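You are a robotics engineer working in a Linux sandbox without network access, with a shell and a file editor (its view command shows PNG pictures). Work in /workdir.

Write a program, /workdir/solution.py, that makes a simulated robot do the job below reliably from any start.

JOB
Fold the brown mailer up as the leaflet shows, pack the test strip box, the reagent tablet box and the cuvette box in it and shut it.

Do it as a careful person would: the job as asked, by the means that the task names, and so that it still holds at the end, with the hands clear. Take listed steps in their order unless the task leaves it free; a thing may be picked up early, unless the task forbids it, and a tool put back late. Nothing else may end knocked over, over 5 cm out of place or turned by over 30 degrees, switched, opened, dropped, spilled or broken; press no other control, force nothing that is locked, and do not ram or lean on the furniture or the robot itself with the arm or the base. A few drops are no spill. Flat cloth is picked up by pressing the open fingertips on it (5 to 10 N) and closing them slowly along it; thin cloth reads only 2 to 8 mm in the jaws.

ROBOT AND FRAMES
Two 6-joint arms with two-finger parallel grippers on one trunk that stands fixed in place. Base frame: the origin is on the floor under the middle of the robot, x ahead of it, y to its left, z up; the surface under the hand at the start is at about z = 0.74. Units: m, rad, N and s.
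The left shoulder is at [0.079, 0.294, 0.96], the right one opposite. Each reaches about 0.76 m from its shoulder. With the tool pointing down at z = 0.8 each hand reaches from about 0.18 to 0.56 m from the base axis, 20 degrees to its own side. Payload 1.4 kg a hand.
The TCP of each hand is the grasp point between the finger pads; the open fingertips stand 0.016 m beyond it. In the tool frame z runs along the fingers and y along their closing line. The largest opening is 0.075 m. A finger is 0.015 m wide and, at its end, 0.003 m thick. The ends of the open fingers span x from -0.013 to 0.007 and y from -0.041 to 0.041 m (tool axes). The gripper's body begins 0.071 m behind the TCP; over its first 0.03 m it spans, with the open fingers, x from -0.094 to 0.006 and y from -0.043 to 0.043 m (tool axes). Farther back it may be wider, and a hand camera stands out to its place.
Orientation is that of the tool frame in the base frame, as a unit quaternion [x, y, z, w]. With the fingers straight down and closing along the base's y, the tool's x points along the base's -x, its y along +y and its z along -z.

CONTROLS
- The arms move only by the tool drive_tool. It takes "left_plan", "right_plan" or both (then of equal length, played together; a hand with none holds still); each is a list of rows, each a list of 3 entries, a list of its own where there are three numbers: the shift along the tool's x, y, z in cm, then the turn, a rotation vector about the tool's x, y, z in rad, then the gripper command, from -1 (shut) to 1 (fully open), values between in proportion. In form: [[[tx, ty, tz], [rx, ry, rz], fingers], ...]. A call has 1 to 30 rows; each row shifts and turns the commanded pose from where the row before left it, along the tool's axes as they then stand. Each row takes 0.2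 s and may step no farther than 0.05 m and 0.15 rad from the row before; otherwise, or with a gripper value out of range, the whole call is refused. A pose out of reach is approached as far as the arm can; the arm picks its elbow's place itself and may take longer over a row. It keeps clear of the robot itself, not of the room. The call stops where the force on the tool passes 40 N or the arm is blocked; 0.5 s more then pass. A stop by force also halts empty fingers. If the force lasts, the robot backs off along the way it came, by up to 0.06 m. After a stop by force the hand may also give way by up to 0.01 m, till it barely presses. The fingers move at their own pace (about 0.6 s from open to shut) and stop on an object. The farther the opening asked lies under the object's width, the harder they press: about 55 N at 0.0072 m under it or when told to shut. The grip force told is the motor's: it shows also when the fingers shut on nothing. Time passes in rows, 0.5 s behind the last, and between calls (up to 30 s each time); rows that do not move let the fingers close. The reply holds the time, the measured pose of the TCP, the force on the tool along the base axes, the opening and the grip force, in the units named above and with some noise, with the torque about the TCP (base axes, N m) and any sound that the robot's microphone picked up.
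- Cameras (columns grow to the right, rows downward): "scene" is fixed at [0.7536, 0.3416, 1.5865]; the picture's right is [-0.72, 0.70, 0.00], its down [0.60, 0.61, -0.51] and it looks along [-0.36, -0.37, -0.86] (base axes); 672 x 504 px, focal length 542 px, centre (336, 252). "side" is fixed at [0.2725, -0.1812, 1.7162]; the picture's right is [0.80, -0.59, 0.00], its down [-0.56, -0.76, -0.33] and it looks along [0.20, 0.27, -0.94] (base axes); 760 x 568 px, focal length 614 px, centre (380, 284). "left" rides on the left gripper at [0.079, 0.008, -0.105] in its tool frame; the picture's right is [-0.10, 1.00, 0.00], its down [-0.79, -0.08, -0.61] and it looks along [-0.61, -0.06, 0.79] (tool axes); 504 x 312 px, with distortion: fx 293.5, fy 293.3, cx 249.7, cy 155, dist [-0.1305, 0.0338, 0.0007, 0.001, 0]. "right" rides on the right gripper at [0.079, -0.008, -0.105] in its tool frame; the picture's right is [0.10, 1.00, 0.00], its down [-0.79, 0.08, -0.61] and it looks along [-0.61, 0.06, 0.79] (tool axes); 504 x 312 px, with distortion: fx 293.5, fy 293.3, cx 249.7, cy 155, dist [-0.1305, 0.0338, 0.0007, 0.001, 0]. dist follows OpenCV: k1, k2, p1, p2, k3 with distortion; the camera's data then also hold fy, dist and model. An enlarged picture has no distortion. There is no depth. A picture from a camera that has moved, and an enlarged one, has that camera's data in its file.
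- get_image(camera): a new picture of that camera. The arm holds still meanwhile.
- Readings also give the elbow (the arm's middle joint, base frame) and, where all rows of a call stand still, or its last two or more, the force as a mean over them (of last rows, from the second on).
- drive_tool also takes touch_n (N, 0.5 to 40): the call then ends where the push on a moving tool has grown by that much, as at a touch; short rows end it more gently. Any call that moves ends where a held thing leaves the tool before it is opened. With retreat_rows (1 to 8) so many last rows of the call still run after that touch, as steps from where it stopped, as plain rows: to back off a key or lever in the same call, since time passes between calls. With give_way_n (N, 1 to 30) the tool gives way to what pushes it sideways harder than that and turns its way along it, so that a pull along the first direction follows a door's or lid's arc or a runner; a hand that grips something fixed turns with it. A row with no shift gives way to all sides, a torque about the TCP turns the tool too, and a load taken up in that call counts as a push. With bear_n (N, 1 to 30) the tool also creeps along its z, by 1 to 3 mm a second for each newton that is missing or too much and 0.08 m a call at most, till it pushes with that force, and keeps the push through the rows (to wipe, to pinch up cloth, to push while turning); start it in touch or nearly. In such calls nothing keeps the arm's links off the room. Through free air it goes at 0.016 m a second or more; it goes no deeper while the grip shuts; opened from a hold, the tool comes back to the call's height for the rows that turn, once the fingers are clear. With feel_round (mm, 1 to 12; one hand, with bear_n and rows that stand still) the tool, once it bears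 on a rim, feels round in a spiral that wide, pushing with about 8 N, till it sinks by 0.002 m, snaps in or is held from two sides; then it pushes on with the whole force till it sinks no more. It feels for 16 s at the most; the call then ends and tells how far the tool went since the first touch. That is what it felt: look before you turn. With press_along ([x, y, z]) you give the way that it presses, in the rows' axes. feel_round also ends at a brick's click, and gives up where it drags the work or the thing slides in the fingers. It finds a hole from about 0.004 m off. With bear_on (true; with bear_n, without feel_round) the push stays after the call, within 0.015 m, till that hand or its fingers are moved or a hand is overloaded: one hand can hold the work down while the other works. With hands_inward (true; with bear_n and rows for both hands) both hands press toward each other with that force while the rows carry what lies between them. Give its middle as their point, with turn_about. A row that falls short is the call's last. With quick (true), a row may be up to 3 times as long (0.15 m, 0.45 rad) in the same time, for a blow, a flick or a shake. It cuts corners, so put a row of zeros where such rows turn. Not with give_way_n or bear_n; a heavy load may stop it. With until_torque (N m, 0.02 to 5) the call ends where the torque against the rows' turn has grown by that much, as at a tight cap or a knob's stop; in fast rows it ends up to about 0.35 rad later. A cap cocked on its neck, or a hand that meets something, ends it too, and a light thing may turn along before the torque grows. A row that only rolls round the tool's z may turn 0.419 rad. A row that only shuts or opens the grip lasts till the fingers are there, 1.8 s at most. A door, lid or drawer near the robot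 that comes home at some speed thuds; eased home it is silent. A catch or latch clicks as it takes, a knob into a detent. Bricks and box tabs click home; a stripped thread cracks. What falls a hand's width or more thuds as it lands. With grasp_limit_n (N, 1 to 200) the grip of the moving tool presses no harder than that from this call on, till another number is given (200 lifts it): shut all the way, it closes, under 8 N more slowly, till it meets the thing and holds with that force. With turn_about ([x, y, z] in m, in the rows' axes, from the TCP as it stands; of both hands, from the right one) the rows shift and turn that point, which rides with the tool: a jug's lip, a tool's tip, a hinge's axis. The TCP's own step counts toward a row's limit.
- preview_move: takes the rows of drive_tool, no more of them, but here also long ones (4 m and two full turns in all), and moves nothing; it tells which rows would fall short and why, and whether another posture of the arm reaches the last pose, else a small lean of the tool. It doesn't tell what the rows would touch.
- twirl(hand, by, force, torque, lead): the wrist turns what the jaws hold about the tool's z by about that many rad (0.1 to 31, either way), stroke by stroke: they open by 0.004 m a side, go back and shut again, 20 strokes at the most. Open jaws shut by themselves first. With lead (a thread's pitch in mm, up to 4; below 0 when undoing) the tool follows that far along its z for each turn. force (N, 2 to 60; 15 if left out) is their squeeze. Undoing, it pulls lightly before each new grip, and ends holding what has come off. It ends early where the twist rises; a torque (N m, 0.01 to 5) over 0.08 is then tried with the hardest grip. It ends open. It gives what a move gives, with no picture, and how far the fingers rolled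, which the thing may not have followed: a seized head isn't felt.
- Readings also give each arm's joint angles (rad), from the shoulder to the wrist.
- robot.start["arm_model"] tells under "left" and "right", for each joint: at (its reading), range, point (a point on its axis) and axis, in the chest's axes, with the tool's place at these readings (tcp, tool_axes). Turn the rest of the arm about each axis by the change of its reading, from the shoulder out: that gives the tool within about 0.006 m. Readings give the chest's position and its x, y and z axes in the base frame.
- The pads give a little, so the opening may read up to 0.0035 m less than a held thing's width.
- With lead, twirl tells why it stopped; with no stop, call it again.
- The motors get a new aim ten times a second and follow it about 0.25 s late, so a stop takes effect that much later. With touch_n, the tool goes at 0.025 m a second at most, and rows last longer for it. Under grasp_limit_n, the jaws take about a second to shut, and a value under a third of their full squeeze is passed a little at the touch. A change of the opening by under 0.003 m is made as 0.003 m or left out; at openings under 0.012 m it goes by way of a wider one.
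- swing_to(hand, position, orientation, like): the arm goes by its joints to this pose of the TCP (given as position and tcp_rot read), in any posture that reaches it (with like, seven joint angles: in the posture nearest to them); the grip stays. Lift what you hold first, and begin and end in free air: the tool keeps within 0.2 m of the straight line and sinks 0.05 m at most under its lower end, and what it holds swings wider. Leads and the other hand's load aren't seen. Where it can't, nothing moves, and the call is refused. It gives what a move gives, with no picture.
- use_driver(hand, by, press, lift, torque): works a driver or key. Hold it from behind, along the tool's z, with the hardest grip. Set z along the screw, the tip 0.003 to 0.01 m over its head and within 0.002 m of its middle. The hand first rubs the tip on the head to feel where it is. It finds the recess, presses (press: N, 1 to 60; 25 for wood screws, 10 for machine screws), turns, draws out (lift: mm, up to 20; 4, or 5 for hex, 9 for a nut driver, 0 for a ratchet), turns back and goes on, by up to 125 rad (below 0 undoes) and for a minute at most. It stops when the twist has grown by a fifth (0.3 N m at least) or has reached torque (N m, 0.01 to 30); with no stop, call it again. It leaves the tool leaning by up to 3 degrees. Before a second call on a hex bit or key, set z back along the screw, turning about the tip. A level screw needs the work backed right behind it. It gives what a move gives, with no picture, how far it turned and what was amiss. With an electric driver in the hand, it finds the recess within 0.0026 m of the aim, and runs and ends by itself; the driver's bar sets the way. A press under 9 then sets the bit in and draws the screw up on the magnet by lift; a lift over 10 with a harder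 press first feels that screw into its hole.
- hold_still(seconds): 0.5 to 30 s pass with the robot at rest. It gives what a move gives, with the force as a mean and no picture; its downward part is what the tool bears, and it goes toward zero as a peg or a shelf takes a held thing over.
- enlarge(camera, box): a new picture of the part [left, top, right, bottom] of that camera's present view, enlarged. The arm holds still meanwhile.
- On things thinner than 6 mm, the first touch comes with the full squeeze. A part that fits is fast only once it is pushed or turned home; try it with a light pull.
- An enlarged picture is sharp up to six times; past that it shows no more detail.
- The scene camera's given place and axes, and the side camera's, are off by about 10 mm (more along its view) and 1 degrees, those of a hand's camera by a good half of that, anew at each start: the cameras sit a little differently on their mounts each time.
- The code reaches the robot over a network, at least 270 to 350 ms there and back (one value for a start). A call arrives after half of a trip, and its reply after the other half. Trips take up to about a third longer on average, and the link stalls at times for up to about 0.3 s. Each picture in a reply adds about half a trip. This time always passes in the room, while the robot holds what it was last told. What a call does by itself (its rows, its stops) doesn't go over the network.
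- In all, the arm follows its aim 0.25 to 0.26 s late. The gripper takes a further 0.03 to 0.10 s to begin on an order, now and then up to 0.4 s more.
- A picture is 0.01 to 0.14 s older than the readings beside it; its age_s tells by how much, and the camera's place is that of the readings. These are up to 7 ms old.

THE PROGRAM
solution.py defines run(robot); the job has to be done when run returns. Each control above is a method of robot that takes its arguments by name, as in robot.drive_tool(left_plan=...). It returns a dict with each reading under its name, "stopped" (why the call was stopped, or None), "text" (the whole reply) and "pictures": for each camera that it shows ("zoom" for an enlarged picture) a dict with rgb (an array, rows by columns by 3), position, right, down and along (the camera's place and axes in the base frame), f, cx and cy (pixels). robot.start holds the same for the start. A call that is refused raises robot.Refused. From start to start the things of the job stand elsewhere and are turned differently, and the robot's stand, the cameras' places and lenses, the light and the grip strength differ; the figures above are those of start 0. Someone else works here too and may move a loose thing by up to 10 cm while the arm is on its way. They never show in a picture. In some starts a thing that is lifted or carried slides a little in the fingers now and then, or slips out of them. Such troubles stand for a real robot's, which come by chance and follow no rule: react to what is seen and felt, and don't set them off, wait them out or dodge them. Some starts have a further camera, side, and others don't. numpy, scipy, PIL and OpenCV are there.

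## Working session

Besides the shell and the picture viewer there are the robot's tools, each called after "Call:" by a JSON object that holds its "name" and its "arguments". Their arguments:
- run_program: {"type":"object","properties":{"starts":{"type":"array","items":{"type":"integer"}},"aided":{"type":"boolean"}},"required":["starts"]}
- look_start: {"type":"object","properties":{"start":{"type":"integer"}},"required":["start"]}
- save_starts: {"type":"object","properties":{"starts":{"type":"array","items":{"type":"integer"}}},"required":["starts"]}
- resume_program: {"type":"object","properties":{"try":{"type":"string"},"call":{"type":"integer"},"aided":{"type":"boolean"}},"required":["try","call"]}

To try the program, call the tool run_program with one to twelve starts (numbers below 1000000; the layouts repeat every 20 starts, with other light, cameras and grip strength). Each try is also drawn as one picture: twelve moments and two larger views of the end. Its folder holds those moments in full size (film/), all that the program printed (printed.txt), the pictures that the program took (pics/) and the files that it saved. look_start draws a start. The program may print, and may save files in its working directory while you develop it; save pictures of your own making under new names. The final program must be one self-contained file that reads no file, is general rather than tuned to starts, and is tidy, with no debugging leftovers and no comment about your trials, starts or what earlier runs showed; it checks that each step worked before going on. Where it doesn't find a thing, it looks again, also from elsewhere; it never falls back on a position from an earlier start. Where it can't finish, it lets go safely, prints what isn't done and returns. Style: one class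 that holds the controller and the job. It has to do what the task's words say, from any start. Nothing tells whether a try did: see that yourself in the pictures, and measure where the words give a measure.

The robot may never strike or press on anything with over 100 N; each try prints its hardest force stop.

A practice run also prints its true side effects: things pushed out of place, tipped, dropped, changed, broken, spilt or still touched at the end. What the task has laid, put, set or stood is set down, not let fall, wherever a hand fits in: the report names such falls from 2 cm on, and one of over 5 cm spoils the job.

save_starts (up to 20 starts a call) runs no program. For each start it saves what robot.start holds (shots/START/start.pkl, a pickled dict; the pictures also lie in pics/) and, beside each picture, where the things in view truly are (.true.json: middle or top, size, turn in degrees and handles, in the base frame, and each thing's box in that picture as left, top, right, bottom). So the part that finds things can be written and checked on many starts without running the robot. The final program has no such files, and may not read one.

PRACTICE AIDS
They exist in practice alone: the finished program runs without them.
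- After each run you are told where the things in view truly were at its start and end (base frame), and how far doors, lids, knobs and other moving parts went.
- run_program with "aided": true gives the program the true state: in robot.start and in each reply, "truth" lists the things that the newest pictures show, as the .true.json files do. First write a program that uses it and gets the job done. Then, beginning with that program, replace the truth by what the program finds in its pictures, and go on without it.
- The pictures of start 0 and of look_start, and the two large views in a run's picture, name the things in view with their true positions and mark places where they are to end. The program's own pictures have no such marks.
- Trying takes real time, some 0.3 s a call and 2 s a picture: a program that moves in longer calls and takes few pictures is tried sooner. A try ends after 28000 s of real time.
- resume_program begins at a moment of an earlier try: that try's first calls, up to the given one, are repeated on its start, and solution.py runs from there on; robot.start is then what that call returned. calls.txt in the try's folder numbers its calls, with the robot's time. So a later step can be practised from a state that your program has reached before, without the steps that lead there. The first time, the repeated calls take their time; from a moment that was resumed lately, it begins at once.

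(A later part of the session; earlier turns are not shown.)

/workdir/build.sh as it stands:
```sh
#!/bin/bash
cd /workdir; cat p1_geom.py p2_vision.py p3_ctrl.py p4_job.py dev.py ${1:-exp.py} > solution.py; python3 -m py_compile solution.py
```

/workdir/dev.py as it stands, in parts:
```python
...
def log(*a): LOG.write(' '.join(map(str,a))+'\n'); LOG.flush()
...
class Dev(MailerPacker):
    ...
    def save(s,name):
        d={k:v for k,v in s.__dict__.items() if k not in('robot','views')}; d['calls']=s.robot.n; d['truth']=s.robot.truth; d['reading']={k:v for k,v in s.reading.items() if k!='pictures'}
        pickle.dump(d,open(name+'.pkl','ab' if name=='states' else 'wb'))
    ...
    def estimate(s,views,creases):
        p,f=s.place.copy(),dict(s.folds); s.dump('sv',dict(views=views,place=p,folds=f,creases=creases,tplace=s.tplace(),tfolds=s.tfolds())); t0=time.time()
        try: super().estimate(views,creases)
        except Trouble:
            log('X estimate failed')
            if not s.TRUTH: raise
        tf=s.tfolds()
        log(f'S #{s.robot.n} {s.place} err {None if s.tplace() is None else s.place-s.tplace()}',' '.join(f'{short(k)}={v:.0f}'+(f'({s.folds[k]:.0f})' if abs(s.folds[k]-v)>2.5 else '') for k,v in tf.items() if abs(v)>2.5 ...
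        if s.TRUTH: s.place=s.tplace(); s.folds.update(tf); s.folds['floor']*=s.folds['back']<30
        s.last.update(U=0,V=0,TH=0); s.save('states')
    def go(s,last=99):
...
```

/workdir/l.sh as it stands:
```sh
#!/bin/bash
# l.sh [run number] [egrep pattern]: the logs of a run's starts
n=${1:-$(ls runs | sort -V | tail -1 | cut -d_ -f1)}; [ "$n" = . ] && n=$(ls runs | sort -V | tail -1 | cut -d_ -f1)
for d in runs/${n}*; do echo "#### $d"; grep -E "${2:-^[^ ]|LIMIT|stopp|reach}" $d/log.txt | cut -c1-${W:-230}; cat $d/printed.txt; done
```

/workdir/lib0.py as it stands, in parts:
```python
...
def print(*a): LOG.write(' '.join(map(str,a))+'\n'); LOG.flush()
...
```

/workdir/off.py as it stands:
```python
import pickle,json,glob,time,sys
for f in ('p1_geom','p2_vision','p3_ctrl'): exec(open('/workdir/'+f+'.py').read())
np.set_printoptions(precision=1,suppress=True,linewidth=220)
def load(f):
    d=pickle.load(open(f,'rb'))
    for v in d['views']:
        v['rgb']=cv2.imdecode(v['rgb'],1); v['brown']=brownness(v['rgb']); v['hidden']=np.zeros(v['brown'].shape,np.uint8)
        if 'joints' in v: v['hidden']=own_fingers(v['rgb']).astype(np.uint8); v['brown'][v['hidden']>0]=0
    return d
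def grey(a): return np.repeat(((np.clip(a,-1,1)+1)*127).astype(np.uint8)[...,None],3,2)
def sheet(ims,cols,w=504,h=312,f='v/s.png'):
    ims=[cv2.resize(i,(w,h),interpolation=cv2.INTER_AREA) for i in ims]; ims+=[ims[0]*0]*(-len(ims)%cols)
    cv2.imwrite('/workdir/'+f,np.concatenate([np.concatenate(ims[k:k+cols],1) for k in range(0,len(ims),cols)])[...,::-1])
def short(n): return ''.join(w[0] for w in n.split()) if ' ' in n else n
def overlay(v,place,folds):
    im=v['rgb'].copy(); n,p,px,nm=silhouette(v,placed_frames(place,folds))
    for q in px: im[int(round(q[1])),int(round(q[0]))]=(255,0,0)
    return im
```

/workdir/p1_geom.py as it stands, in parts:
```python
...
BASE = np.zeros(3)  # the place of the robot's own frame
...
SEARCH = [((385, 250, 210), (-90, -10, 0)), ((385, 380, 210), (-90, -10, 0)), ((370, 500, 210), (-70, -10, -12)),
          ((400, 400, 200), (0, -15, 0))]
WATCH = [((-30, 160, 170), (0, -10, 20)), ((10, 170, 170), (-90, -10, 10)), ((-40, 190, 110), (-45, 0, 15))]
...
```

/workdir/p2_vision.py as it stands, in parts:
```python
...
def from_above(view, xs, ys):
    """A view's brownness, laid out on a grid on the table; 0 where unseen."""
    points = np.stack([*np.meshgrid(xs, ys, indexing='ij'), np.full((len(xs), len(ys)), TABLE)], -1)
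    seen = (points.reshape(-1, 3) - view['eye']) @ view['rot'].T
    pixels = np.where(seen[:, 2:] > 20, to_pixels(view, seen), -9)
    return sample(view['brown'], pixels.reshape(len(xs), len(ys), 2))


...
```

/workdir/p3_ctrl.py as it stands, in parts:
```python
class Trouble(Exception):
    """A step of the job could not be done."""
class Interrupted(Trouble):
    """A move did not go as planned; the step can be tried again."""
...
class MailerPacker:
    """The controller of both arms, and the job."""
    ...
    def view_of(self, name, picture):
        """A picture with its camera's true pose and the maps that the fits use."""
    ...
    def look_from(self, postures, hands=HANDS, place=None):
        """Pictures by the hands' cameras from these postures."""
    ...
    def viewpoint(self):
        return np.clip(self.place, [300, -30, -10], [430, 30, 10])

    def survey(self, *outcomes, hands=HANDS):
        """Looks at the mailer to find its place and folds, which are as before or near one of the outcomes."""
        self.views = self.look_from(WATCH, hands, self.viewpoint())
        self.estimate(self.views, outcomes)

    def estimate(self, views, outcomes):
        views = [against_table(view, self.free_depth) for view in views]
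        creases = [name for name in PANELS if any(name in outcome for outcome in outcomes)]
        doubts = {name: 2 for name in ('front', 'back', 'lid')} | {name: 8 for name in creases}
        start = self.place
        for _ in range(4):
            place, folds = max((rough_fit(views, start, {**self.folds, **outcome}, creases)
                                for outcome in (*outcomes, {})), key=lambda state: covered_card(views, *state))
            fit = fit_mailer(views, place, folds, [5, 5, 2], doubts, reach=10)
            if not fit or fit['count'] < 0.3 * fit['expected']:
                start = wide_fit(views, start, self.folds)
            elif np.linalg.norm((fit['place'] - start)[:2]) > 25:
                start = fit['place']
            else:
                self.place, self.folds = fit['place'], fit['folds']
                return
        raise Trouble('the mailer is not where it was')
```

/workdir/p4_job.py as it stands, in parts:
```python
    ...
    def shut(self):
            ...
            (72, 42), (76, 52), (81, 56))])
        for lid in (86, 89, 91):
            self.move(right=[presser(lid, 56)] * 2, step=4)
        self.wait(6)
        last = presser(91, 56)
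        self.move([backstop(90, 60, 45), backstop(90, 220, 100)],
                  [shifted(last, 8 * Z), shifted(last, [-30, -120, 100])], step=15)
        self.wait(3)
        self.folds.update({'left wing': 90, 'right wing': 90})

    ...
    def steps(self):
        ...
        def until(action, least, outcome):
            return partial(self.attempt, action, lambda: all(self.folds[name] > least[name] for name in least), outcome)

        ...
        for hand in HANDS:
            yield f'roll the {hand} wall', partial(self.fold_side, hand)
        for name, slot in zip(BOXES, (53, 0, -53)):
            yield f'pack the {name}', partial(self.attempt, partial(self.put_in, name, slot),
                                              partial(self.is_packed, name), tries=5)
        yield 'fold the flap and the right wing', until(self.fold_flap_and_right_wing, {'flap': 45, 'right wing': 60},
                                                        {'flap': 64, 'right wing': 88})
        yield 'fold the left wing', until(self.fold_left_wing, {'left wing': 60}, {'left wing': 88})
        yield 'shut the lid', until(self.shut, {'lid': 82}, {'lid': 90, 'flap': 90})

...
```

```bash
cd /workdir; cat > t3.py <<'E'
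exec(open('off.py').read())
def table_edge(view, place):
    xs, ys = np.arange(place[0], 140, -4.0), np.arange(-450, 450, 4.0)
    table = from_above(view, xs, ys) < -0.5
    share=table.mean(1)
    return xs, share
class R: pass
for n in range(20):
    st=pickle.load(open(f'shots/{n}/start.pkl','rb')); r=R(); r.start=st; m=MailerPacker(r)
    v=m.view_of('scene',st['pictures']['scene'])
    xs,sh=table_edge(v,[400,0])
    print(n,' '.join(f'{x:.0f}:{s*100:.0f}' for x,s in zip(xs[20::4],sh[20::4])))
E
python3 t3.py
```

```text
0 320:57 304:60 288:60 272:62 256:60 240:43 224:0 208:0 192:0 176:0 160:0 144:0
1 320:40 304:31 288:30 272:32 256:38 240:42 224:50 208:61 192:44 176:88 160:78 144:62
2 320:16 304:17 288:21 272:9 256:1 240:1 224:1 208:1 192:1 176:3 160:2 144:42
3 320:51 304:56 288:65 272:70 256:68 240:68 224:0 208:0 192:0 176:0 160:14 144:0
4 320:12 304:17 288:40 272:48 256:54 240:44 224:0 208:0 192:0 176:0 160:25 144:26
5 320:37 304:40 288:44 272:45 256:64 240:63 224:38 208:0 192:0 176:0 160:0 144:0
6 320:49 304:51 288:52 272:56 256:58 240:60 224:68 208:82 192:86 176:88 160:88 144:59
7 320:39 304:48 288:28 272:26 256:29 240:28 224:20 208:29 192:12 176:8 160:8 144:46
8 320:50 304:50 288:45 272:51 256:50 240:55 224:54 208:70 192:97 176:11 160:5 144:5
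9 320:51 304:46 288:36 272:37 256:43 240:47 224:44 208:39 192:40 176:41 160:48 144:37
10 320:64 304:67 288:67 272:68 256:68 240:71 224:75 208:80 192:88 176:91 160:0 144:0
11 320:60 304:76 288:68 272:54 256:52 240:0 224:0 208:0 192:0 176:0 160:0 144:55
12 320:57 304:58 288:57 272:58 256:71 240:81 224:92 208:100 192:61 176:5 160:11 144:14
13 320:49 304:49 288:48 272:48 256:56 240:67 224:67 208:25 192:0 176:0 160:0 144:0
14 320:65 304:79 288:96 272:90 256:87 240:83 224:7 208:0 192:0 176:2 160:24 144:14
15 320:55 304:46 288:40 272:35 256:38 240:32 224:26 208:16 192:8 176:6 160:11 144:17
16 320:35 304:38 288:48 272:50 256:56 240:68 224:67 208:66 192:64 176:66 160:63 144:64
17 320:58 304:55 288:50 272:48 256:47 240:51 224:53 208:16 192:0 176:0 160:0 144:0
18 320:54 304:57 288:57 272:57 256:59 240:70 224:83 208:89 192:88 176:85 160:0 144:0
19 320:55 304:57 288:51 272:48 256:55 240:57 224:57 208:57 192:58 176:72 160:77 144:81
```

```bash
cd /workdir; python3 - <<'E'
import re
s=open('p3_ctrl.py').read()
s=s.replace("""        self.views = self.look_from(WATCH, hands, self.viewpoint())
        self.estimate(self.views, outcomes)

    def estimate(self, views, outcomes):
""","""        for postures, place in ((WATCH, self.viewpoint()), (SEARCH[:2] + WATCH[:1], self.viewpoint() * [0, 1, 0])):
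            self.views = self.look_from(postures, hands, place)
            if self.estimate(self.views, outcomes):
                return
        raise Interrupted('the mailer is not where it was')

    def estimate(self, views, outcomes):
""")
s=s.replace("""                self.place, self.folds = fit['place'], fit['folds']
                return
        raise Trouble('the mailer is not where it was')
""","""                self.place, self.folds = fit['place'], fit['folds']
                return True
        return False
""")
s=s.replace("((WATCH, self.viewpoint()), (SEARCH[:2] + WATCH[:1], self.viewpoint() * [0, 1, 0]))","((WATCH, self.viewpoint()), (SEARCH[:2], BASE))")
open('p3_ctrl.py','w').write(s)
s=open('p4_job.py').read()
s=s.replace("self.folds.update({'left wing': 90, 'right wing': 90})","self.folds.update({'left wing': 90, 'right wing': 90, 'flap': 85})")
s=s.replace("until(self.shut, {'lid': 82}, {'lid': 90, 'flap': 90})","until(self.shut, {'lid': 82}, {'lid': 90})")
open('p4_job.py','w').write(s)
s=open('dev.py').read()
s=s.replace("""        try: super().estimate(views,creases)
        except Trouble:
            log('X estimate failed')
            if not s.TRUTH: raise
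""","""        if not super().estimate(views,creases):
            log('X estimate failed')
            if not s.TRUTH: return False
""")
s=s.replace("s.last.update(U=0,V=0,TH=0); s.save('states')","s.last.update(U=0,V=0,TH=0); s.save('states'); return True")
open('dev.py','w').write(s)
E
cat > exp.py <<'E'
def run(robot):
    Dev(robot).go()
E
./build.sh; grep -n "def survey" -A10 p3_ctrl.py; df -h /workdir | tail -1; du -sh runs
```

```text
290:    def survey(self, *outcomes, hands=HANDS):
291-        """Looks at the mailer to find its place and folds, which are as before or near one of the outcomes."""
292-        for postures, place in ((WATCH, self.viewpoint()), (SEARCH[:2], BASE)):
293-            self.views = self.look_from(postures, hands, place)
294-            if self.estimate(self.views, outcomes):
295-                return
296-        raise Interrupted('the mailer is not where it was')
297-
298-    def estimate(self, views, outcomes):
299-        views = [against_table(view, self.free_depth) for view in views]
300-        creases = [name for name in PANELS if any(name in outcome for outcome in outcomes)]
/dev/vda        252G  3.0G   79G   4% /
1.5G	runs
```

Call:
{"name": "run_program", "arguments": {"starts": [28,39,50,35,33,47,49,46], "aided": true}}

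```text
start 28: the program ran to its end; ended at 106 s after 82 calls; force stops 0; side effects: none; picture: runs/074_start28/film.png
truly, at the start (base frame, m): brown mailer middle [0.304, 0.031, 0.741], turned -95.0 degrees; test strip box middle [0.247, 0.391, 0.748], turned -85.0 degrees; brown mailer inside top [0.308, 0.031, 0.743], turned -95.0 degrees; reagent tablet box middle [0.548, 0.32, 0.749], turned 169.0 degrees; cuvette box middle [0.213, -0.333, 0.748], turned 149.0 degrees; brown mailer left inner wall middle [0.322, 0.226, 0.741], turned to 0.0 degrees (shut 90.0, open 0.0); brown mailer left wall top middle [0.319, 0.193, 0.741], turned to 0.0 degrees (shut 90.0, open 0.0); brown mailer left outer wall middle [0.316, 0.159, 0.741], turned to -0.0 degrees (shut 90.0, open 0.0); brown mailer right outer wall middle [0.293, -0.098, 0.741], turned to -0.0 degrees (shut 90.0, open 0.0); brown mailer left front ear middle [0.232, 0.156, 0.741], turned to -0.0 degrees (shut 90.0, open 0.0); brown mailer right front ear middle [0.211, -0.08, 0.741], turned to -0.0 degrees (shut 90.0, open 0.0); brown mailer left back ear middle [0.398, 0.142, 0.741], turned to 0.0 degrees (shut 90.0, open 0.0); brown mailer right wall top middle [0.29, -0.131, 0.741], turned to 0.0 degrees (shut 90.0, open 0.0); brown mailer front wall middle [0.221, 0.038, 0.741], turned to 0.0 degrees (shut 90.0, open 0.0); brown mailer right inner wall middle [0.287, -0.164, 0.741], turned to 0.0 degrees (shut 90.0, open 0.0); brown mailer right back ear middle [0.377, -0.095, 0.741], turned to 0.0 degrees (shut 90.0, open 0.0)
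truly, at the end (base frame, m): brown mailer middle [0.304, 0.031, 0.741], turned -95.0 degrees; test strip box middle [0.247, 0.391, 0.748], turned -85.0 degrees; brown mailer inside top [0.308, 0.031, 0.743], turned -95.0 degrees; reagent tablet box middle [0.548, 0.32, 0.749], turned 169.0 degrees; cuvette box middle [0.213, -0.333, 0.748], turned 149.0 degrees; brown mailer right wall top middle [0.29, -0.131, 0.741], turned to 0.0 degrees (shut 90.0, open 0.0); brown mailer left wall top middle [0.319, 0.193, 0.741], turned to 0.0 degrees (shut 90.0, open 0.0); brown mailer right inner wall middle [0.287, -0.164, 0.741], turned to 0.0 degrees (shut 90.0, open 0.0); brown mailer left outer wall middle [0.316, 0.159, 0.741], turned to -0.0 degrees (shut 90.0, open 0.0); brown mailer left inner wall middle [0.322, 0.226, 0.741], turned to 0.0 degrees (shut 90.0, open 0.0); brown mailer right outer wall middle [0.293, -0.098, 0.741], turned to -0.0 degrees (shut 90.0, open 0.0); brown mailer left front ear middle [0.232, 0.156, 0.741], turned to -0.0 degrees (shut 90.0, open 0.0); brown mailer right front ear middle [0.211, -0.08, 0.741], turned to -0.0 degrees (shut 90.0, open 0.0); brown mailer left back ear middle [0.398, 0.142, 0.741], turned to 0.0 degrees (shut 90.0, open 0.0); brown mailer right back ear middle [0.377, -0.095, 0.741], turned to 0.0 degrees (shut 90.0, open 0.0); brown mailer front wall middle [0.221, 0.038, 0.741], turned to 0.0 degrees (shut 90.0, open 0.0)
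truly, parts that move: brown mailer left inner wall turns from 90 (shut) to 0 (open) degrees: 0 at the start, 0 to 0 on the way, 0 at the end; brown mailer left wall top turns from 90 (shut) to 0 (open) degrees: 0 at the start, 0 to 0 on the way, 0 at the end; brown mailer left outer wall turns from 90 (shut) to 0 (open) degrees: -0 at the start, -0 to -0 on the way, -0 at the end; brown mailer right outer wall turns from 90 (shut) to 0 (open) degrees: -0 at the start, -0 to -0 on the way, -0 at the end; brown mailer left front ear turns from 90 (shut) to 0 (open) degrees: -0 at the start, -0 to -0 on the way, -0 at the end; brown mailer right front ear turns from 90 (shut) to 0 (open) degrees: -0 at the start, -0 to -0 on the way, -0 at the end; brown mailer left back ear turns from 90 (shut) to 0 (open) degrees: 0 at the start, 0 to 0 on the way, 0 at the end; brown mailer right wall top turns from 90 (shut) to 0 (open) degrees: 0 at the start, 0 to 0 on the way, 0 at the end

start 39: the program ran to its end; ended at 1026 s after 553 calls; force stops 0; side effects: none; picture: runs/074_start39/film.png
truly, at the start (base frame, m): brown mailer middle [0.284, -0.008, 0.741], turned -101.0 degrees; test strip box middle [0.465, 0.225, 0.748], turned 109.0 degrees; brown mailer inside top [0.288, -0.008, 0.743], turned -101.0 degrees; reagent tablet box middle [0.216, 0.263, 0.749], turned -5.0 degrees; cuvette box middle [0.356, -0.413, 0.748], turned -119.0 degrees; brown mailer left inner wall middle [0.323, 0.185, 0.741], turned to 0.0 degrees (shut 90.0, open 0.0); brown mailer right back ear middle [0.342, -0.14, 0.741], turned to 0.0 degrees (shut 90.0, open 0.0); brown mailer left wall top middle [0.316, 0.152, 0.741], turned to 0.0 degrees (shut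 90.0, open 0.0); brown mailer right outer wall middle [0.259, -0.134, 0.741], turned to -0.0 degrees (shut 90.0, open 0.0); brown mailer right wall top middle [0.252, -0.167, 0.741], turned to 0.0 degrees (shut 90.0, open 0.0); brown mailer left outer wall middle [0.31, 0.119, 0.741], turned to -0.0 degrees (shut 90.0, open 0.0); brown mailer back wall middle [0.367, -0.024, 0.741], turned to -0.0 degrees (shut 90.0, open 0.0); brown mailer right inner wall middle [0.246, -0.2, 0.741], turned to 0.0 degrees (shut 90.0, open 0.0); brown mailer left back ear middle [0.389, 0.092, 0.741], turned to 0.0 degrees (shut 90.0, open 0.0); brown mailer right lid wing middle [0.427, -0.148, 0.741], turned to 0.0 degrees (shut 90.0, open 0.0); brown mailer right front ear middle [0.179, -0.108, 0.741], turned to -0.0 degrees (shut 90.0, open 0.0)
truly, at the end (base frame, m): brown mailer middle [0.35, 0.006, 0.741], turned -94.0 degrees; test strip box middle [0.357, 0.062, 0.751], turned 84.0 degrees; brown mailer inside top [0.354, 0.006, 0.743], turned -94.0 degrees; reagent tablet box middle [0.354, 0.006, 0.752], turned -96.0 degrees; cuvette box middle [0.348, -0.049, 0.751], turned -94.0 degrees; brown mailer right wall top middle [0.343, -0.089, 0.803], turned to 80.1 degrees (shut 90.0, open 0.0); brown mailer left wall top middle [0.358, 0.101, 0.803], turned to 80.4 degrees (shut 90.0, open 0.0); brown mailer right outer wall middle [0.343, -0.092, 0.772], turned to 89.6 degrees (shut 90.0, open 0.0); brown mailer right front ear middle [0.313, -0.087, 0.771], turned to 89.5 degrees (shut 90.0, open 0.0); brown mailer right lid wing middle [0.343, -0.081, 0.781], turned to 90.2 degrees (shut 90.0, open 0.0); brown mailer right inner wall middle [0.344, -0.085, 0.774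], turned to 99.1 degrees (shut 90.0, open 0.0); brown mailer left outer wall middle [0.358, 0.104, 0.772], turned to 89.6 degrees (shut 90.0, open 0.0); brown mailer right back ear middle [0.373, -0.091, 0.77], turned to 89.5 degrees (shut 90.0, open 0.0); brown mailer left front ear middle [0.327, 0.103, 0.771], turned to 89.5 degrees (shut 90.0, open 0.0); brown mailer left lid wing middle [0.356, 0.092, 0.781], turned to 91.5 degrees (shut 90.0, open 0.0); brown mailer left inner wall middle [0.357, 0.097, 0.774], turned to 98.8 degrees (shut 90.0, open 0.0)
truly, parts that move: brown mailer left inner wall turns from 90 (shut) to 0 (open) degrees: 0 at the start, 0 to 109.8 on the way, 98.8 at the end; brown mailer right back ear turns from 90 (shut) to 0 (open) degrees: 0 at the start, -24.6 to 150.8 on the way, 89.5 at the end; brown mailer left wall top turns from 90 (shut) to 0 (open) degrees: 0 at the start, 0 to 90.2 on the way, 80.4 at the end; brown mailer right outer wall turns from 90 (shut) to 0 (open) degrees: -0 at the start, -0.1 to 90.4 on the way, 89.6 at the end; brown mailer right wall top turns from 90 (shut) to 0 (open) degrees: 0 at the start, 0 to 99.1 on the way, 80.1 at the end; brown mailer left outer wall turns from 90 (shut) to 0 (open) degrees: -0 at the start, -0 to 90.4 on the way, 89.6 at the end; brown mailer back wall turns from 90 (shut) to 0 (open) degrees: -0 at the start, -0 to 146.8 on the way, 91.2 at the end; brown mailer right inner wall turns from 90 (shut) to 0 (open) degrees: 0 at the start, 0 to 108.4 on the way, 99.1 at the end

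start 50: the program ran to its end; ended at 1014 s after 530 calls; force stops 1, the hardest at 40 N; side effects: none; picture: runs/074_start50/film.png
truly, at the start (base frame, m): brown mailer middle [0.353, 0.018, 0.741], turned -55.0 degrees; test strip box middle [0.401, 0.495, 0.748], turned 142.0 degrees; brown mailer inside top [0.356, 0.02, 0.743], turned -55.0 degrees; reagent tablet box middle [0.535, 0.368, 0.749], turned -17.0 degrees; cuvette box middle [0.565, -0.219, 0.748], turned -134.0 degrees; brown mailer right front ear middle [0.352, -0.127, 0.741], turned to -0.0 degrees (shut 90.0, open 0.0); brown mailer front wall middle [0.284, -0.03, 0.741], turned to 0.0 degrees (shut 90.0, open 0.0); brown mailer right outer wall middle [0.426, -0.088, 0.741], turned to -0.0 degrees (shut 90.0, open 0.0); brown mailer right wall top middle [0.446, -0.116, 0.741], turned to 0.0 degrees (shut 90.0, open 0.0); brown mailer right inner wall middle [0.465, -0.143, 0.741], turned to 0.0 degrees (shut 90.0, open 0.0); brown mailer right back ear middle [0.489, -0.032, 0.741], turned to 0.0 degrees (shut 90.0, open 0.0); brown mailer back wall middle [0.422, 0.066, 0.741], turned to -0.0 degrees (shut 90.0, open 0.0); brown mailer left front ear middle [0.217, 0.068, 0.741], turned to -0.0 degrees (shut 90.0, open 0.0); brown mailer left outer wall middle [0.279, 0.124, 0.741], turned to -0.0 degrees (shut 90.0, open 0.0); brown mailer left wall top middle [0.26, 0.152, 0.741], turned to 0.0 degrees (shut 90.0, open 0.0); brown mailer left back ear middle [0.353, 0.163, 0.741], turned to 0.0 degrees (shut 90.0, open 0.0)
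truly, at the end (base frame, m): brown mailer middle [0.387, 0.0, 0.741], turned -88.0 degrees; test strip box middle [0.397, 0.057, 0.751], turned 91.0 degrees; brown mailer inside top [0.391, 0.0, 0.743], turned -88.0 degrees; reagent tablet box middle [0.394, 0.0, 0.752], turned 91.0 degrees; cuvette box middle [0.391, -0.06, 0.751], turned -87.0 degrees; brown mailer right wall top middle [0.39, -0.095, 0.803], turned to 88.7 degrees (shut 90.0, open 0.0); brown mailer left wall top middle [0.384, 0.095, 0.803], turned to 81.0 degrees (shut 90.0, open 0.0); brown mailer right outer wall middle [0.39, -0.098, 0.772], turned to 89.5 degrees (shut 90.0, open 0.0); brown mailer right front ear middle [0.359, -0.096, 0.771], turned to 89.5 degrees (shut 90.0, open 0.0); brown mailer right lid wing middle [0.389, -0.087, 0.781], turned to 89.0 degrees (shut 90.0, open 0.0); brown mailer left outer wall middle [0.384, 0.098, 0.772], turned to 89.6 degrees (shut 90.0, open 0.0); brown mailer right back ear middle [0.42, -0.094, 0.77], turned to 89.5 degrees (shut 90.0, open 0.0); brown mailer left front ear middle [0.354, 0.094, 0.771], turned to 89.5 degrees (shut 90.0, open 0.0); brown mailer left lid wing middle [0.384, 0.087, 0.781], turned to 90.5 degrees (shut 90.0, open 0.0); brown mailer left inner wall middle [0.384, 0.091, 0.774], turned to 98.2 degrees (shut 90.0, open 0.0); brown mailer left back ear middle [0.414, 0.096, 0.77], turned to 89.5 degrees (shut 90.0, open 0.0)
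truly, parts that move: brown mailer right front ear turns from 90 (shut) to 0 (open) degrees: -0 at the start, -34.8 to 151.9 on the way, 89.5 at the end; brown mailer front wall turns from 90 (shut) to 0 (open) degrees: 0 at the start, 0 to 148.6 on the way, 89.2 at the end; brown mailer right outer wall turns from 90 (shut) to 0 (open) degrees: -0 at the start, -0.1 to 90.4 on the way, 89.5 at the end; brown mailer right wall top turns from 90 (shut) to 0 (open) degrees: 0 at the start, 0 to 98 on the way, 88.7 at the end; brown mailer right inner wall turns from 90 (shut) to 0 (open) degrees: 0 at the start, 0 to 109.5 on the way, 90.7 at the end; brown mailer right back ear turns from 90 (shut) to 0 (open) degrees: 0 at the start, -23 to 140.8 on the way, 89.5 at the end; brown mailer back wall turns from 90 (shut) to 0 (open) degrees: -0 at the start, -0 to 146.2 on the way, 91.2 at the end; brown mailer left front ear turns from 90 (shut) to 0 (open) degrees: -0 at the start, -34.8 to 148.2 on the way, 89.5 at the end

start 35: the program ran to its end; ended at 802 s after 435 calls; force stops 2, the hardest at 42 N; side effects: none; picture: runs/074_start35/film.png
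truly, at the start (base frame, m): brown mailer middle [0.272, 0.086, 0.741], turned -124.0 degrees; test strip box middle [0.287, 0.38, 0.748], turned -94.0 degrees; brown mailer inside top [0.275, 0.084, 0.743], turned -124.0 degrees; reagent tablet box middle [0.487, 0.203, 0.749], turned -46.0 degrees; cuvette box middle [0.376, -0.17, 0.748], turned 18.0 degrees; brown mailer right back ear middle [0.275, -0.059, 0.741], turned to 0.0 degrees (shut 90.0, open 0.0); brown mailer right outer wall middle [0.2, -0.021, 0.741], turned to -0.0 degrees (shut 90.0, open 0.0); brown mailer right wall top middle [0.182, -0.049, 0.741], turned to 0.0 degrees (shut 90.0, open 0.0); brown mailer right lid wing middle [0.351, -0.098, 0.741], turned to 0.0 degrees (shut 90.0, open 0.0); brown mailer back wall middle [0.342, 0.039, 0.741], turned to -0.0 degrees (shut 90.0, open 0.0); brown mailer right inner wall middle [0.163, -0.077, 0.741], turned to 0.0 degrees (shut 90.0, open 0.0); brown mailer lid middle [0.411, -0.006, 0.741], turned to -0.0 degrees (shut 90.0, open 0.0); brown mailer left wall top middle [0.362, 0.222, 0.741], turned to 0.0 degrees (shut 90.0, open 0.0); brown mailer left inner wall middle [0.38, 0.25, 0.741], turned to 0.0 degrees (shut 90.0, open 0.0); brown mailer right front ear middle [0.137, 0.033, 0.741], turned to -0.0 degrees (shut 90.0, open 0.0); brown mailer left outer wall middle [0.343, 0.194, 0.741], turned to -0.0 degrees (shut 90.0, open 0.0)
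truly, at the end (base frame, m): brown mailer middle [0.386, 0.005, 0.741], turned -87.0 degrees; test strip box middle [0.376, 0.431, 0.748], turned -90.0 degrees; brown mailer inside top [0.39, 0.005, 0.743], turned -87.0 degrees; reagent tablet box middle [0.484, 0.432, 0.749], turned -90.0 degrees; cuvette box middle [0.378, -0.428, 0.748], turned 90.0 degrees; brown mailer left wall top middle [0.379, 0.141, 0.793], turned to 35.3 degrees (shut 90.0, open 0.0); brown mailer left inner wall middle [0.381, 0.113, 0.807], turned to 72.5 degrees (shut 90.0, open 0.0); brown mailer left lid wing middle [0.436, 0.117, 0.855], turned to 7.7 degrees (shut 90.0, open 0.0); brown mailer right inner wall middle [0.395, -0.191, 0.743], turned to -0.0 degrees (shut 90.0, open 0.0); brown mailer right lid wing middle [0.45, -0.102, 0.855], turned to 0.3 degrees (shut 90.0, open 0.0); brown mailer left outer wall middle [0.38, 0.122, 0.766], turned to 51.8 degrees (shut 90.0, open 0.0); brown mailer right wall top middle [0.394, -0.158, 0.742], turned to 0.7 degrees (shut 90.0, open 0.0); brown mailer left front ear middle [0.349, 0.098, 0.772], turned to 89.4 degrees (shut 90.0, open 0.0); brown mailer right front ear middle [0.358, -0.092, 0.772], turned to 89.9 degrees (shut 90.0, open 0.0); brown mailer right outer wall middle [0.392, -0.124, 0.742], turned to 0.7 degrees (shut 90.0, open 0.0); brown mailer left back ear middle [0.414, 0.103, 0.773], turned to 85.4 degrees (shut 90.0, open 0.0)
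truly, parts that move: brown mailer right back ear turns from 90 (shut) to 0 (open) degrees: 0 at the start, -27.3 to 142.7 on the way, 83 at the end; brown mailer right outer wall turns from 90 (shut) to 0 (open) degrees: -0 at the start, -0.1 to 3.2 on the way, 0.7 at the end; brown mailer right wall top turns from 90 (shut) to 0 (open) degrees: 0 at the start, 0 to 0.9 on the way, 0.7 at the end; brown mailer right lid wing turns from 90 (shut) to 0 (open) degrees: 0 at the start, 0 to 0.4 on the way, 0.3 at the end; brown mailer back wall turns from 90 (shut) to 0 (open) degrees: -0 at the start, -0 to 147.7 on the way, 87.8 at the end; brown mailer right inner wall turns from 90 (shut) to 0 (open) degrees: 0 at the start, 0 to 0 on the way, -0 at the end; brown mailer lid turns from 90 (shut) to 0 (open) degrees: -0 at the start, -0.2 to 21.5 on the way, 5.5 at the end; brown mailer left wall top turns from 90 (shut) to 0 (open) degrees: 0 at the start, 0 to 67.3 on the way, 35.3 at the end

start 33: the program ran to its end; ended at 976 s after 520 calls; force stops 0; side effects: none; picture: runs/074_start33/film.png
truly, at the start (base frame, m): brown mailer middle [0.336, 0.113, 0.741], turned -90.0 degrees; test strip box middle [0.413, 0.35, 0.748], turned -130.0 degrees; brown mailer inside top [0.34, 0.113, 0.743], turned -90.0 degrees; reagent tablet box middle [0.529, 0.331, 0.749], turned -122.0 degrees; cuvette box middle [0.541, -0.074, 0.748], turned 86.0 degrees; brown mailer right front ear middle [0.252, -0.005, 0.741], turned to -0.0 degrees (shut 90.0, open 0.0); brown mailer left inner wall middle [0.337, 0.31, 0.741], turned to 0.0 degrees (shut 90.0, open 0.0); brown mailer left wall top middle [0.337, 0.276, 0.741], turned to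 0.0 degrees (shut 90.0, open 0.0); brown mailer left outer wall middle [0.337, 0.242, 0.741], turned to -0.0 degrees (shut 90.0, open 0.0); brown mailer right outer wall middle [0.335, -0.016, 0.741], turned to -0.0 degrees (shut 90.0, open 0.0); brown mailer left front ear middle [0.254, 0.233, 0.741], turned to -0.0 degrees (shut 90.0, open 0.0); brown mailer right wall top middle [0.335, -0.049, 0.741], turned to 0.0 degrees (shut 90.0, open 0.0); brown mailer front wall middle [0.252, 0.114, 0.741], turned to -0.0 degrees (shut 90.0, open 0.0); brown mailer right inner wall middle [0.335, -0.083, 0.741], turned to 0.0 degrees (shut 90.0, open 0.0); brown mailer left back ear middle [0.42, 0.232, 0.741], turned to 0.0 degrees (shut 90.0, open 0.0); brown mailer right back ear middle [0.418, -0.006, 0.741], turned to 0.0 degrees (shut 90.0, open 0.0)
truly, at the end (base frame, m): brown mailer middle [0.366, 0.004, 0.741], turned -87.0 degrees; test strip box middle [0.364, 0.062, 0.751], turned -87.0 degrees; reagent tablet box middle [0.37, 0.004, 0.752], turned -87.0 degrees; cuvette box middle [0.372, -0.053, 0.751], turned 94.0 degrees; brown mailer left wall top middle [0.36, 0.099, 0.803], turned to 80.3 degrees (shut 90.0, open 0.0); brown mailer right wall top middle [0.372, -0.091, 0.803], turned to 81.3 degrees (shut 90.0, open 0.0); brown mailer left outer wall middle [0.36, 0.102, 0.772], turned to 89.6 degrees (shut 90.0, open 0.0); brown mailer left lid wing middle [0.36, 0.091, 0.781], turned to 88.9 degrees (shut 90.0, open 0.0); brown mailer right front ear middle [0.341, -0.093, 0.771], turned to 89.5 degrees (shut 90.0, open 0.0); brown mailer left inner wall middle [0.361, 0.095, 0.774], turned to 98.9 degrees (shut 90.0, open 0.0); brown mailer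 right outer wall middle [0.372, -0.094, 0.772], turned to 89.6 degrees (shut 90.0, open 0.0); brown mailer left front ear middle [0.33, 0.097, 0.771], turned to 89.5 degrees (shut 90.0, open 0.0); brown mailer right lid wing middle [0.371, -0.083, 0.781], turned to 88.9 degrees (shut 90.0, open 0.0); brown mailer right inner wall middle [0.372, -0.087, 0.774], turned to 98.0 degrees (shut 90.0, open 0.0); brown mailer left back ear middle [0.39, 0.101, 0.77], turned to 89.5 degrees (shut 90.0, open 0.0); brown mailer lid middle [0.366, 0.004, 0.804], turned to 87.4 degrees (shut 90.0, open 0.0)
truly, parts that move: brown mailer right front ear turns from 90 (shut) to 0 (open) degrees: -0 at the start, -24.1 to 151.6 on the way, 89.5 at the end; brown mailer left inner wall turns from 90 (shut) to 0 (open) degrees: 0 at the start, 0 to 109 on the way, 98.9 at the end; brown mailer left wall top turns from 90 (shut) to 0 (open) degrees: 0 at the start, 0 to 97.6 on the way, 80.3 at the end; brown mailer left outer wall turns from 90 (shut) to 0 (open) degrees: -0 at the start, -0 to 90.4 on the way, 89.6 at the end; brown mailer right outer wall turns from 90 (shut) to 0 (open) degrees: -0 at the start, -0.1 to 90.4 on the way, 89.6 at the end; brown mailer left front ear turns from 90 (shut) to 0 (open) degrees: -0 at the start, -24.1 to 147.2 on the way, 89.5 at the end; brown mailer right wall top turns from 90 (shut) to 0 (open) degrees: 0 at the start, 0 to 98.5 on the way, 81.3 at the end; brown mailer front wall turns from 90 (shut) to 0 (open) degrees: -0 at the start, -0 to 145.1 on the way, 89.2 at the end

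start 47: the program ran to its end; ended at 988 s after 529 calls; force stops 1, the hardest at 40 N; side effects: none; picture: runs/074_start47/film.png
truly, at the start (base frame, m): brown mailer middle [0.445, 0.055, 0.741], turned -111.0 degrees; test strip box middle [0.586, 0.351, 0.748], turned 70.0 degrees; brown mailer inside top [0.449, 0.054, 0.743], turned -111.0 degrees; reagent tablet box middle [0.633, 0.242, 0.749], turned 114.0 degrees; cuvette box middle [0.578, -0.21, 0.748], turned -144.0 degrees; brown mailer left front ear middle [0.409, 0.195, 0.741], turned to -0.0 degrees (shut 90.0, open 0.0); brown mailer right front ear middle [0.325, -0.027, 0.741], turned to -0.0 degrees (shut 90.0, open 0.0); brown mailer left wall top middle [0.503, 0.207, 0.741], turned to 0.0 degrees (shut 90.0, open 0.0); brown mailer left inner wall middle [0.514, 0.239, 0.741], turned to 0.0 degrees (shut 90.0, open 0.0); brown mailer left outer wall middle [0.491, 0.176, 0.741], turned to -0.0 degrees (shut 90.0, open 0.0); brown mailer right wall top middle [0.388, -0.097, 0.741], turned to 0.0 degrees (shut 90.0, open 0.0); brown mailer right outer wall middle [0.4, -0.066, 0.741], turned to -0.0 degrees (shut 90.0, open 0.0); brown mailer right inner wall middle [0.376, -0.128, 0.741], turned to 0.0 degrees (shut 90.0, open 0.0); brown mailer front wall middle [0.366, 0.085, 0.741], turned to 0.0 degrees (shut 90.0, open 0.0); brown mailer right back ear middle [0.481, -0.085, 0.741], turned to 0.0 degrees (shut 90.0, open 0.0); brown mailer left back ear middle [0.565, 0.137, 0.741], turned to 0.0 degrees (shut 90.0, open 0.0)
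truly, at the end (base frame, m): brown mailer middle [0.39, 0.039, 0.741], turned -90.0 degrees; test strip box middle [0.4, 0.098, 0.751], turned 90.0 degrees; reagent tablet box middle [0.401, 0.04, 0.752], turned 89.0 degrees; cuvette box middle [0.397, -0.017, 0.751], turned 90.0 degrees; brown mailer left wall top middle [0.39, 0.134, 0.803], turned to 80.1 degrees (shut 90.0, open 0.0); brown mailer right wall top middle [0.389, -0.056, 0.802], turned to 93.7 degrees (shut 90.0, open 0.0); brown mailer left outer wall middle [0.39, 0.137, 0.772], turned to 89.6 degrees (shut 90.0, open 0.0); brown mailer left front ear middle [0.36, 0.134, 0.771], turned to 89.5 degrees (shut 90.0, open 0.0); brown mailer left lid wing middle [0.39, 0.126, 0.78], turned to 90.3 degrees (shut 90.0, open 0.0); brown mailer left inner wall middle [0.39, 0.13, 0.774], turned to 99.1 degrees (shut 90.0, open 0.0); brown mailer right outer wall middle [0.389, -0.06, 0.772], turned to 89.6 degrees (shut 90.0, open 0.0); brown mailer left back ear middle [0.42, 0.134, 0.77], turned to 89.5 degrees (shut 90.0, open 0.0); brown mailer right lid wing middle [0.389, -0.049, 0.78], turned to 88.9 degrees (shut 90.0, open 0.0); brown mailer right inner wall middle [0.389, -0.053, 0.772], turned to 85.6 degrees (shut 90.0, open 0.0); brown mailer right back ear middle [0.419, -0.057, 0.77], turned to 89.5 degrees (shut 90.0, open 0.0); brown mailer lid middle [0.39, 0.039, 0.803], turned to 88.6 degrees (shut 90.0, open 0.0)
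truly, parts that move: brown mailer left front ear turns from 90 (shut) to 0 (open) degrees: -0 at the start, -25.5 to 155.9 on the way, 89.5 at the end; brown mailer right front ear turns from 90 (shut) to 0 (open) degrees: -0 at the start, -25.5 to 152.3 on the way, 89.5 at the end; brown mailer left wall top turns from 90 (shut) to 0 (open) degrees: 0 at the start, 0 to 91.5 on the way, 80.1 at the end; brown mailer left inner wall turns from 90 (shut) to 0 (open) degrees: 0 at the start, 0 to 109.1 on the way, 99.1 at the end; brown mailer left outer wall turns from 90 (shut) to 0 (open) degrees: -0 at the start, -0 to 90.4 on the way, 89.6 at the end; brown mailer right wall top turns from 90 (shut) to 0 (open) degrees: 0 at the start, 0 to 99 on the way, 93.7 at the end; brown mailer right outer wall turns from 90 (shut) to 0 (open) degrees: -0 at the start, -0.1 to 90.4 on the way, 89.6 at the end; brown mailer right inner wall turns from 90 (shut) to 0 (open) degrees: 0 at the start, 0 to 107.9 on the way, 85.6 at the end

start 49: the program ran to its end; ended at 291 s after 170 calls; force stops 0; side effects: none; picture: runs/074_start49/film.png
truly, at the start (base frame, m): brown mailer middle [0.273, 0.02, 0.741], turned -97.0 degrees; test strip box middle [0.279, 0.321, 0.748], turned -31.0 degrees; brown mailer inside top [0.277, 0.02, 0.743], turned -97.0 degrees; reagent tablet box middle [0.435, 0.203, 0.749], turned -56.0 degrees; cuvette box middle [0.478, -0.273, 0.748], turned -140.0 degrees; brown mailer right back ear middle [0.341, -0.108, 0.741], turned to 0.0 degrees (shut 90.0, open 0.0); brown mailer right outer wall middle [0.257, -0.108, 0.741], turned to -0.0 degrees (shut 90.0, open 0.0); brown mailer left back ear middle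 [0.37, 0.128, 0.741], turned to 0.0 degrees (shut 90.0, open 0.0); brown mailer left inner wall middle [0.297, 0.215, 0.741], turned to 0.0 degrees (shut 90.0, open 0.0); brown mailer right wall top middle [0.253, -0.142, 0.741], turned to 0.0 degrees (shut 90.0, open 0.0); brown mailer back wall middle [0.357, 0.01, 0.741], turned to -0.0 degrees (shut 90.0, open 0.0); brown mailer left wall top middle [0.293, 0.182, 0.741], turned to 0.0 degrees (shut 90.0, open 0.0); brown mailer right lid wing middle [0.426, -0.109, 0.741], turned to 0.0 degrees (shut 90.0, open 0.0); brown mailer left outer wall middle [0.289, 0.148, 0.741], turned to -0.0 degrees (shut 90.0, open 0.0); brown mailer right inner wall middle [0.249, -0.175, 0.741], turned to 0.0 degrees (shut 90.0, open 0.0); brown mailer left lid wing middle [0.453, 0.108, 0.741], turned to 0.0 degrees (shut 90.0, open 0.0)
truly, at the end (base frame, m): brown mailer middle [0.299, 0.001, 0.742], turned -93.0 degrees; test strip box middle [0.386, 0.422, 0.748], turned -90.0 degrees; brown mailer inside top [0.303, 0.001, 0.743], turned -93.0 degrees; reagent tablet box middle [0.496, 0.424, 0.749], turned -90.0 degrees; cuvette box middle [0.381, -0.437, 0.748], turned -90.0 degrees; brown mailer left inner wall middle [0.311, 0.197, 0.742], turned to -0.0 degrees (shut 90.0, open 0.0); brown mailer right inner wall middle [0.287, -0.195, 0.742], turned to -0.0 degrees (shut 90.0, open 0.0); brown mailer left wall top middle [0.309, 0.164, 0.742], turned to 0.0 degrees (shut 90.0, open 0.0); brown mailer right wall top middle [0.289, -0.161, 0.742], turned to -0.0 degrees (shut 90.0, open 0.0); brown mailer left outer wall middle [0.307, 0.13, 0.742], turned to -0.0 degrees (shut 90.0, open 0.0); brown mailer right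 outer wall middle [0.291, -0.128, 0.742], turned to 0.0 degrees (shut 90.0, open 0.0); brown mailer left front ear middle [0.223, 0.125, 0.742], turned to 0.0 degrees (shut 90.0, open 0.0); brown mailer right front ear middle [0.209, -0.112, 0.742], turned to 0.0 degrees (shut 90.0, open 0.0); brown mailer left back ear middle [0.389, 0.115, 0.742], turned to 0.6 degrees (shut 90.0, open 0.0); brown mailer right back ear middle [0.375, -0.122, 0.742], turned to 0.1 degrees (shut 90.0, open 0.0); brown mailer front wall middle [0.215, 0.006, 0.742], turned to 0.1 degrees (shut 90.0, open 0.0)
truly, parts that move: brown mailer right back ear turns from 90 (shut) to 0 (open) degrees: 0 at the start, 0 to 0.1 on the way, 0.1 at the end; brown mailer right outer wall turns from 90 (shut) to 0 (open) degrees: -0 at the start, -0 to -0 on the way, 0 at the end; brown mailer left back ear turns from 90 (shut) to 0 (open) degrees: 0 at the start, 0 to 0.7 on the way, 0.6 at the end; brown mailer left inner wall turns from 90 (shut) to 0 (open) degrees: 0 at the start, 0 to 0 on the way, -0 at the end; brown mailer right wall top turns from 90 (shut) to 0 (open) degrees: 0 at the start, 0 to 0 on the way, -0 at the end; brown mailer back wall turns from 90 (shut) to 0 (open) degrees: -0 at the start, -0 to 14.2 on the way, 0 at the end; brown mailer left wall top turns from 90 (shut) to 0 (open) degrees: 0 at the start, 0 to 0 on the way, 0 at the end; brown mailer right lid wing turns from 90 (shut) to 0 (open) degrees: 0 at the start, 0 to 0 on the way, 0 at the end

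start 46: the program ran to its end; ended at 1026 s after 554 calls; force stops 0; side effects: none; picture: runs/074_start46/film.png
truly, at the start (base frame, m): brown mailer middle [0.312, 0.096, 0.741], turned -75.0 degrees; test strip box middle [0.389, 0.403, 0.748], turned 85.0 degrees; brown mailer inside top [0.316, 0.097, 0.743], turned -75.0 degrees; reagent tablet box middle [0.25, 0.408, 0.749], turned -113.0 degrees; cuvette box middle [0.303, -0.199, 0.748], turned 109.0 degrees; brown mailer right front ear middle [0.262, -0.04, 0.741], turned to -0.0 degrees (shut 90.0, open 0.0); brown mailer right outer wall middle [0.345, -0.029, 0.741], turned to -0.0 degrees (shut 90.0, open 0.0); brown mailer front wall middle [0.231, 0.074, 0.741], turned to 0.0 degrees (shut 90.0, open 0.0); brown mailer right wall top middle [0.354, -0.062, 0.741], turned to 0.0 degrees (shut 90.0, open 0.0); brown mailer right inner wall middle [0.362, -0.094, 0.741], turned to 0.0 degrees (shut 90.0, open 0.0); brown mailer left inner wall middle [0.262, 0.285, 0.741], turned to 0.0 degrees (shut 90.0, open 0.0); brown mailer right back ear middle [0.423, 0.002, 0.741], turned to 0.0 degrees (shut 90.0, open 0.0); brown mailer back wall middle [0.394, 0.117, 0.741], turned to -0.0 degrees (shut 90.0, open 0.0); brown mailer left wall top middle [0.27, 0.253, 0.741], turned to 0.0 degrees (shut 90.0, open 0.0); brown mailer left back ear middle [0.362, 0.232, 0.741], turned to 0.0 degrees (shut 90.0, open 0.0); brown mailer left front ear middle [0.201, 0.189, 0.741], turned to -0.0 degrees (shut 90.0, open 0.0)
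truly, at the end (base frame, m): brown mailer middle [0.361, 0.005, 0.741], turned -90.0 degrees; test strip box middle [0.365, 0.058, 0.751], turned 89.0 degrees; reagent tablet box middle [0.364, 0.004, 0.752], turned -91.0 degrees; cuvette box middle [0.364, -0.052, 0.751], turned 89.0 degrees; brown mailer left wall top middle [0.361, 0.1, 0.803], turned to 80.3 degrees (shut 90.0, open 0.0); brown mailer right wall top middle [0.361, -0.09, 0.803], turned to 81.4 degrees (shut 90.0, open 0.0); brown mailer left outer wall middle [0.361, 0.104, 0.772], turned to 89.6 degrees (shut 90.0, open 0.0); brown mailer right outer wall middle [0.361, -0.093, 0.772], turned to 89.6 degrees (shut 90.0, open 0.0); brown mailer right front ear middle [0.33, -0.09, 0.771], turned to 89.5 degrees (shut 90.0, open 0.0); brown mailer right lid wing middle [0.36, -0.082, 0.782], turned to 89.0 degrees (shut 90.0, open 0.0); brown mailer left lid wing middle [0.36, 0.091, 0.782], turned to 91.7 degrees (shut 90.0, open 0.0); brown mailer left front ear middle [0.331, 0.1, 0.771], turned to 89.5 degrees (shut 90.0, open 0.0); brown mailer left inner wall middle [0.361, 0.096, 0.774], turned to 99.0 degrees (shut 90.0, open 0.0); brown mailer right inner wall middle [0.361, -0.086, 0.774], turned to 97.8 degrees (shut 90.0, open 0.0); brown mailer left back ear middle [0.391, 0.1, 0.77], turned to 89.5 degrees (shut 90.0, open 0.0); brown mailer lid middle [0.361, 0.005, 0.805], turned to 86.4 degrees (shut 90.0, open 0.0)
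truly, parts that move: brown mailer right front ear turns from 90 (shut) to 0 (open) degrees: -0 at the start, -25.8 to 149.2 on the way, 89.5 at the end; brown mailer right outer wall turns from 90 (shut) to 0 (open) degrees: -0 at the start, -0.1 to 90.4 on the way, 89.6 at the end; brown mailer front wall turns from 90 (shut) to 0 (open) degrees: 0 at the start, 0 to 145.7 on the way, 89.3 at the end; brown mailer right wall top turns from 90 (shut) to 0 (open) degrees: 0 at the start, 0 to 99.2 on the way, 81.4 at the end; brown mailer right inner wall turns from 90 (shut) to 0 (open) degrees: 0 at the start, 0 to 109.8 on the way, 97.8 at the end; brown mailer left inner wall turns from 90 (shut) to 0 (open) degrees: 0 at the start, 0 to 109.5 on the way, 99 at the end; brown mailer right back ear turns from 90 (shut) to 0 (open) degrees: 0 at the start, -23.3 to 152.9 on the way, 89.5 at the end; brown mailer back wall turns from 90 (shut) to 0 (open) degrees: -0 at the start, -0 to 146.3 on the way, 91.3 at the end
```

```bash
cd /workdir; W=150 ./l.sh 074 '^(X|E|== end|== 18)'; for n in 39 50 33 47 46; do grep '^S' runs/074_start$n/log.txt | tail -1; done
```

```text
#### runs/074_start28
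X FAILED make room for folding Trouble('the test strip box was not found')
#### runs/074_start33
== 18 shut the lid: call 473 t 894 real 1570
== end: call 520 t 974 real 1733
E test strip box [ 0.8 58.6 -0.8] 0.751 0
E reagent tablet box [ 3.2  0.3 -0.8] 0.752 0
E cuvette box [   1.7  -56.7 -179.8] 0.751 0
#### runs/074_start35
X let_go Interrupted('stopped in row 2 (left hand): the force on the tool passed its limit at 42 N (the readings are from after the stop); the command
X let_go Interrupted('stopped in row 2 (left hand): the force on the tool passed its limit at 40 N (the readings are from after the stop); the command
X FAILED roll the left wall Trouble('stopped in row 2 (left hand): the force on the tool passed its limit at 40 N (the readings are from after the sto
#### runs/074_start39
X let_go Interrupted('the front wall slipped from the finger')
X let_go Interrupted('the test strip box was missed')
== 18 shut the lid: call 506 t 941 real 1601
== end: call 553 t 1025 real 1775
E test strip box [  1.8  56.8 177.9] 0.751 0
E reagent tablet box [ 3.2  0.7 -2.1] 0.752 0
E cuvette box [  1.5 -54.6  -0.1] 0.751 0
#### runs/074_start46
X let_go Interrupted('the front wall slipped from the finger')
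X let_go Interrupted('the front wall slipped from the finger')
== 18 shut the lid: call 506 t 940 real 1650
== end: call 554 t 1024 real 1827
E test strip box [  3.7  52.8 179.1] 0.751 0
E reagent tablet box [ 2.9 -1.2 -0.9] 0.752 0
E cuvette box [  3.2 -57.2 179.1] 0.751 0
#### runs/074_start47
X let_go Interrupted('the test strip box was missed')
X let_go Interrupted('stopped in row 9 (right hand): the force on the tool passed its limit at 40 N (the readings are from after the stop); the comman
== 18 shut the lid: call 484 t 908 real 1618
== end: call 529 t 987 real 1785
E test strip box [   9.5   59.1 -179.3] 0.751 0
E reagent tablet box [ 10.9   1.1 179.7] 0.752 0
E cuvette box [   7.3  -55.9 -179.3] 0.751 0
#### runs/074_start49
X let_go Interrupted('the back wall slipped from the finger')
X let_go Interrupted('the back wall slipped from the finger')
X let_go Interrupted('the back wall slipped from the finger')
X let_go Interrupted('the back wall slipped from the finger')
X let_go Interrupted('the back wall slipped from the finger')
X FAILED prise the back wall up Trouble('the back wall slipped from the finger')
#### runs/074_start50
X let_go Interrupted('the test strip box was missed')
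X let_go Interrupted('stopped in row 9 (right hand): the force on the tool passed its limit at 40 N (the readings are from after the stop); the comman
== 18 shut the lid: call 483 t 929 real 1581
== end: call 530 t 1013 real 1750
E test strip box [  10.8   56.1 -180.9] 0.751 0
E reagent tablet box [   6.3   -0.8 -180.9] 0.752 0
E cuvette box [  1.7 -60.7   1.1] 0.751 0
S #553 [351.7   3.9  -4.5] err [ 0.7 -0.4  0.1] li=99 rbe=90 lt=80 ro=90 rt=80 lo=90 back=91 ri=99 lbe=90 rw=90 rfe=90 lfe=90 lw=92 lid=88(92) flap=92(85) front=89
S #530 [387.8  -0.1   1.5] err [ 0.7  0.6 -0.1] rfe=90 front=89 ro=90 rt=89(80) ri=91(99) rbe=90 back=91 lfe=90 lo=90 lt=81 lbe=90 li=98 lw=90 lid=88(92) flap=91(85) rw=89
S #520 [366.5   5.4   3.5] err [ 0.8 -0.5  0.8] rfe=90 li=99 lt=80 lo=90 ro=90 lfe=90 rt=81 front=89 ri=98 lbe=90 rbe=90 back=91 lw=89 rw=89 lid=87(92) flap=92(85)
S #529 [389.5  38.8  -0.4] err [ 0.1 -0.  -0.7] lfe=90 rfe=90 lt=80 li=99 lo=90 rt=94(80) ro=90 ri=86(99) front=89 rbe=90 lbe=90 back=91 rw=89 lw=90 lid=89(92) flap=91(85)
S #554 [355.2   1.9  -0.3] err [ 0.1  0.2 -0.1] rfe=90 ro=90 front=89 rt=81 ri=98 li=99 rbe=90 back=91 lt=80 lbe=90 lfe=90 lo=90 lw=92 rw=89 lid=86(92) flap=93(85)
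```

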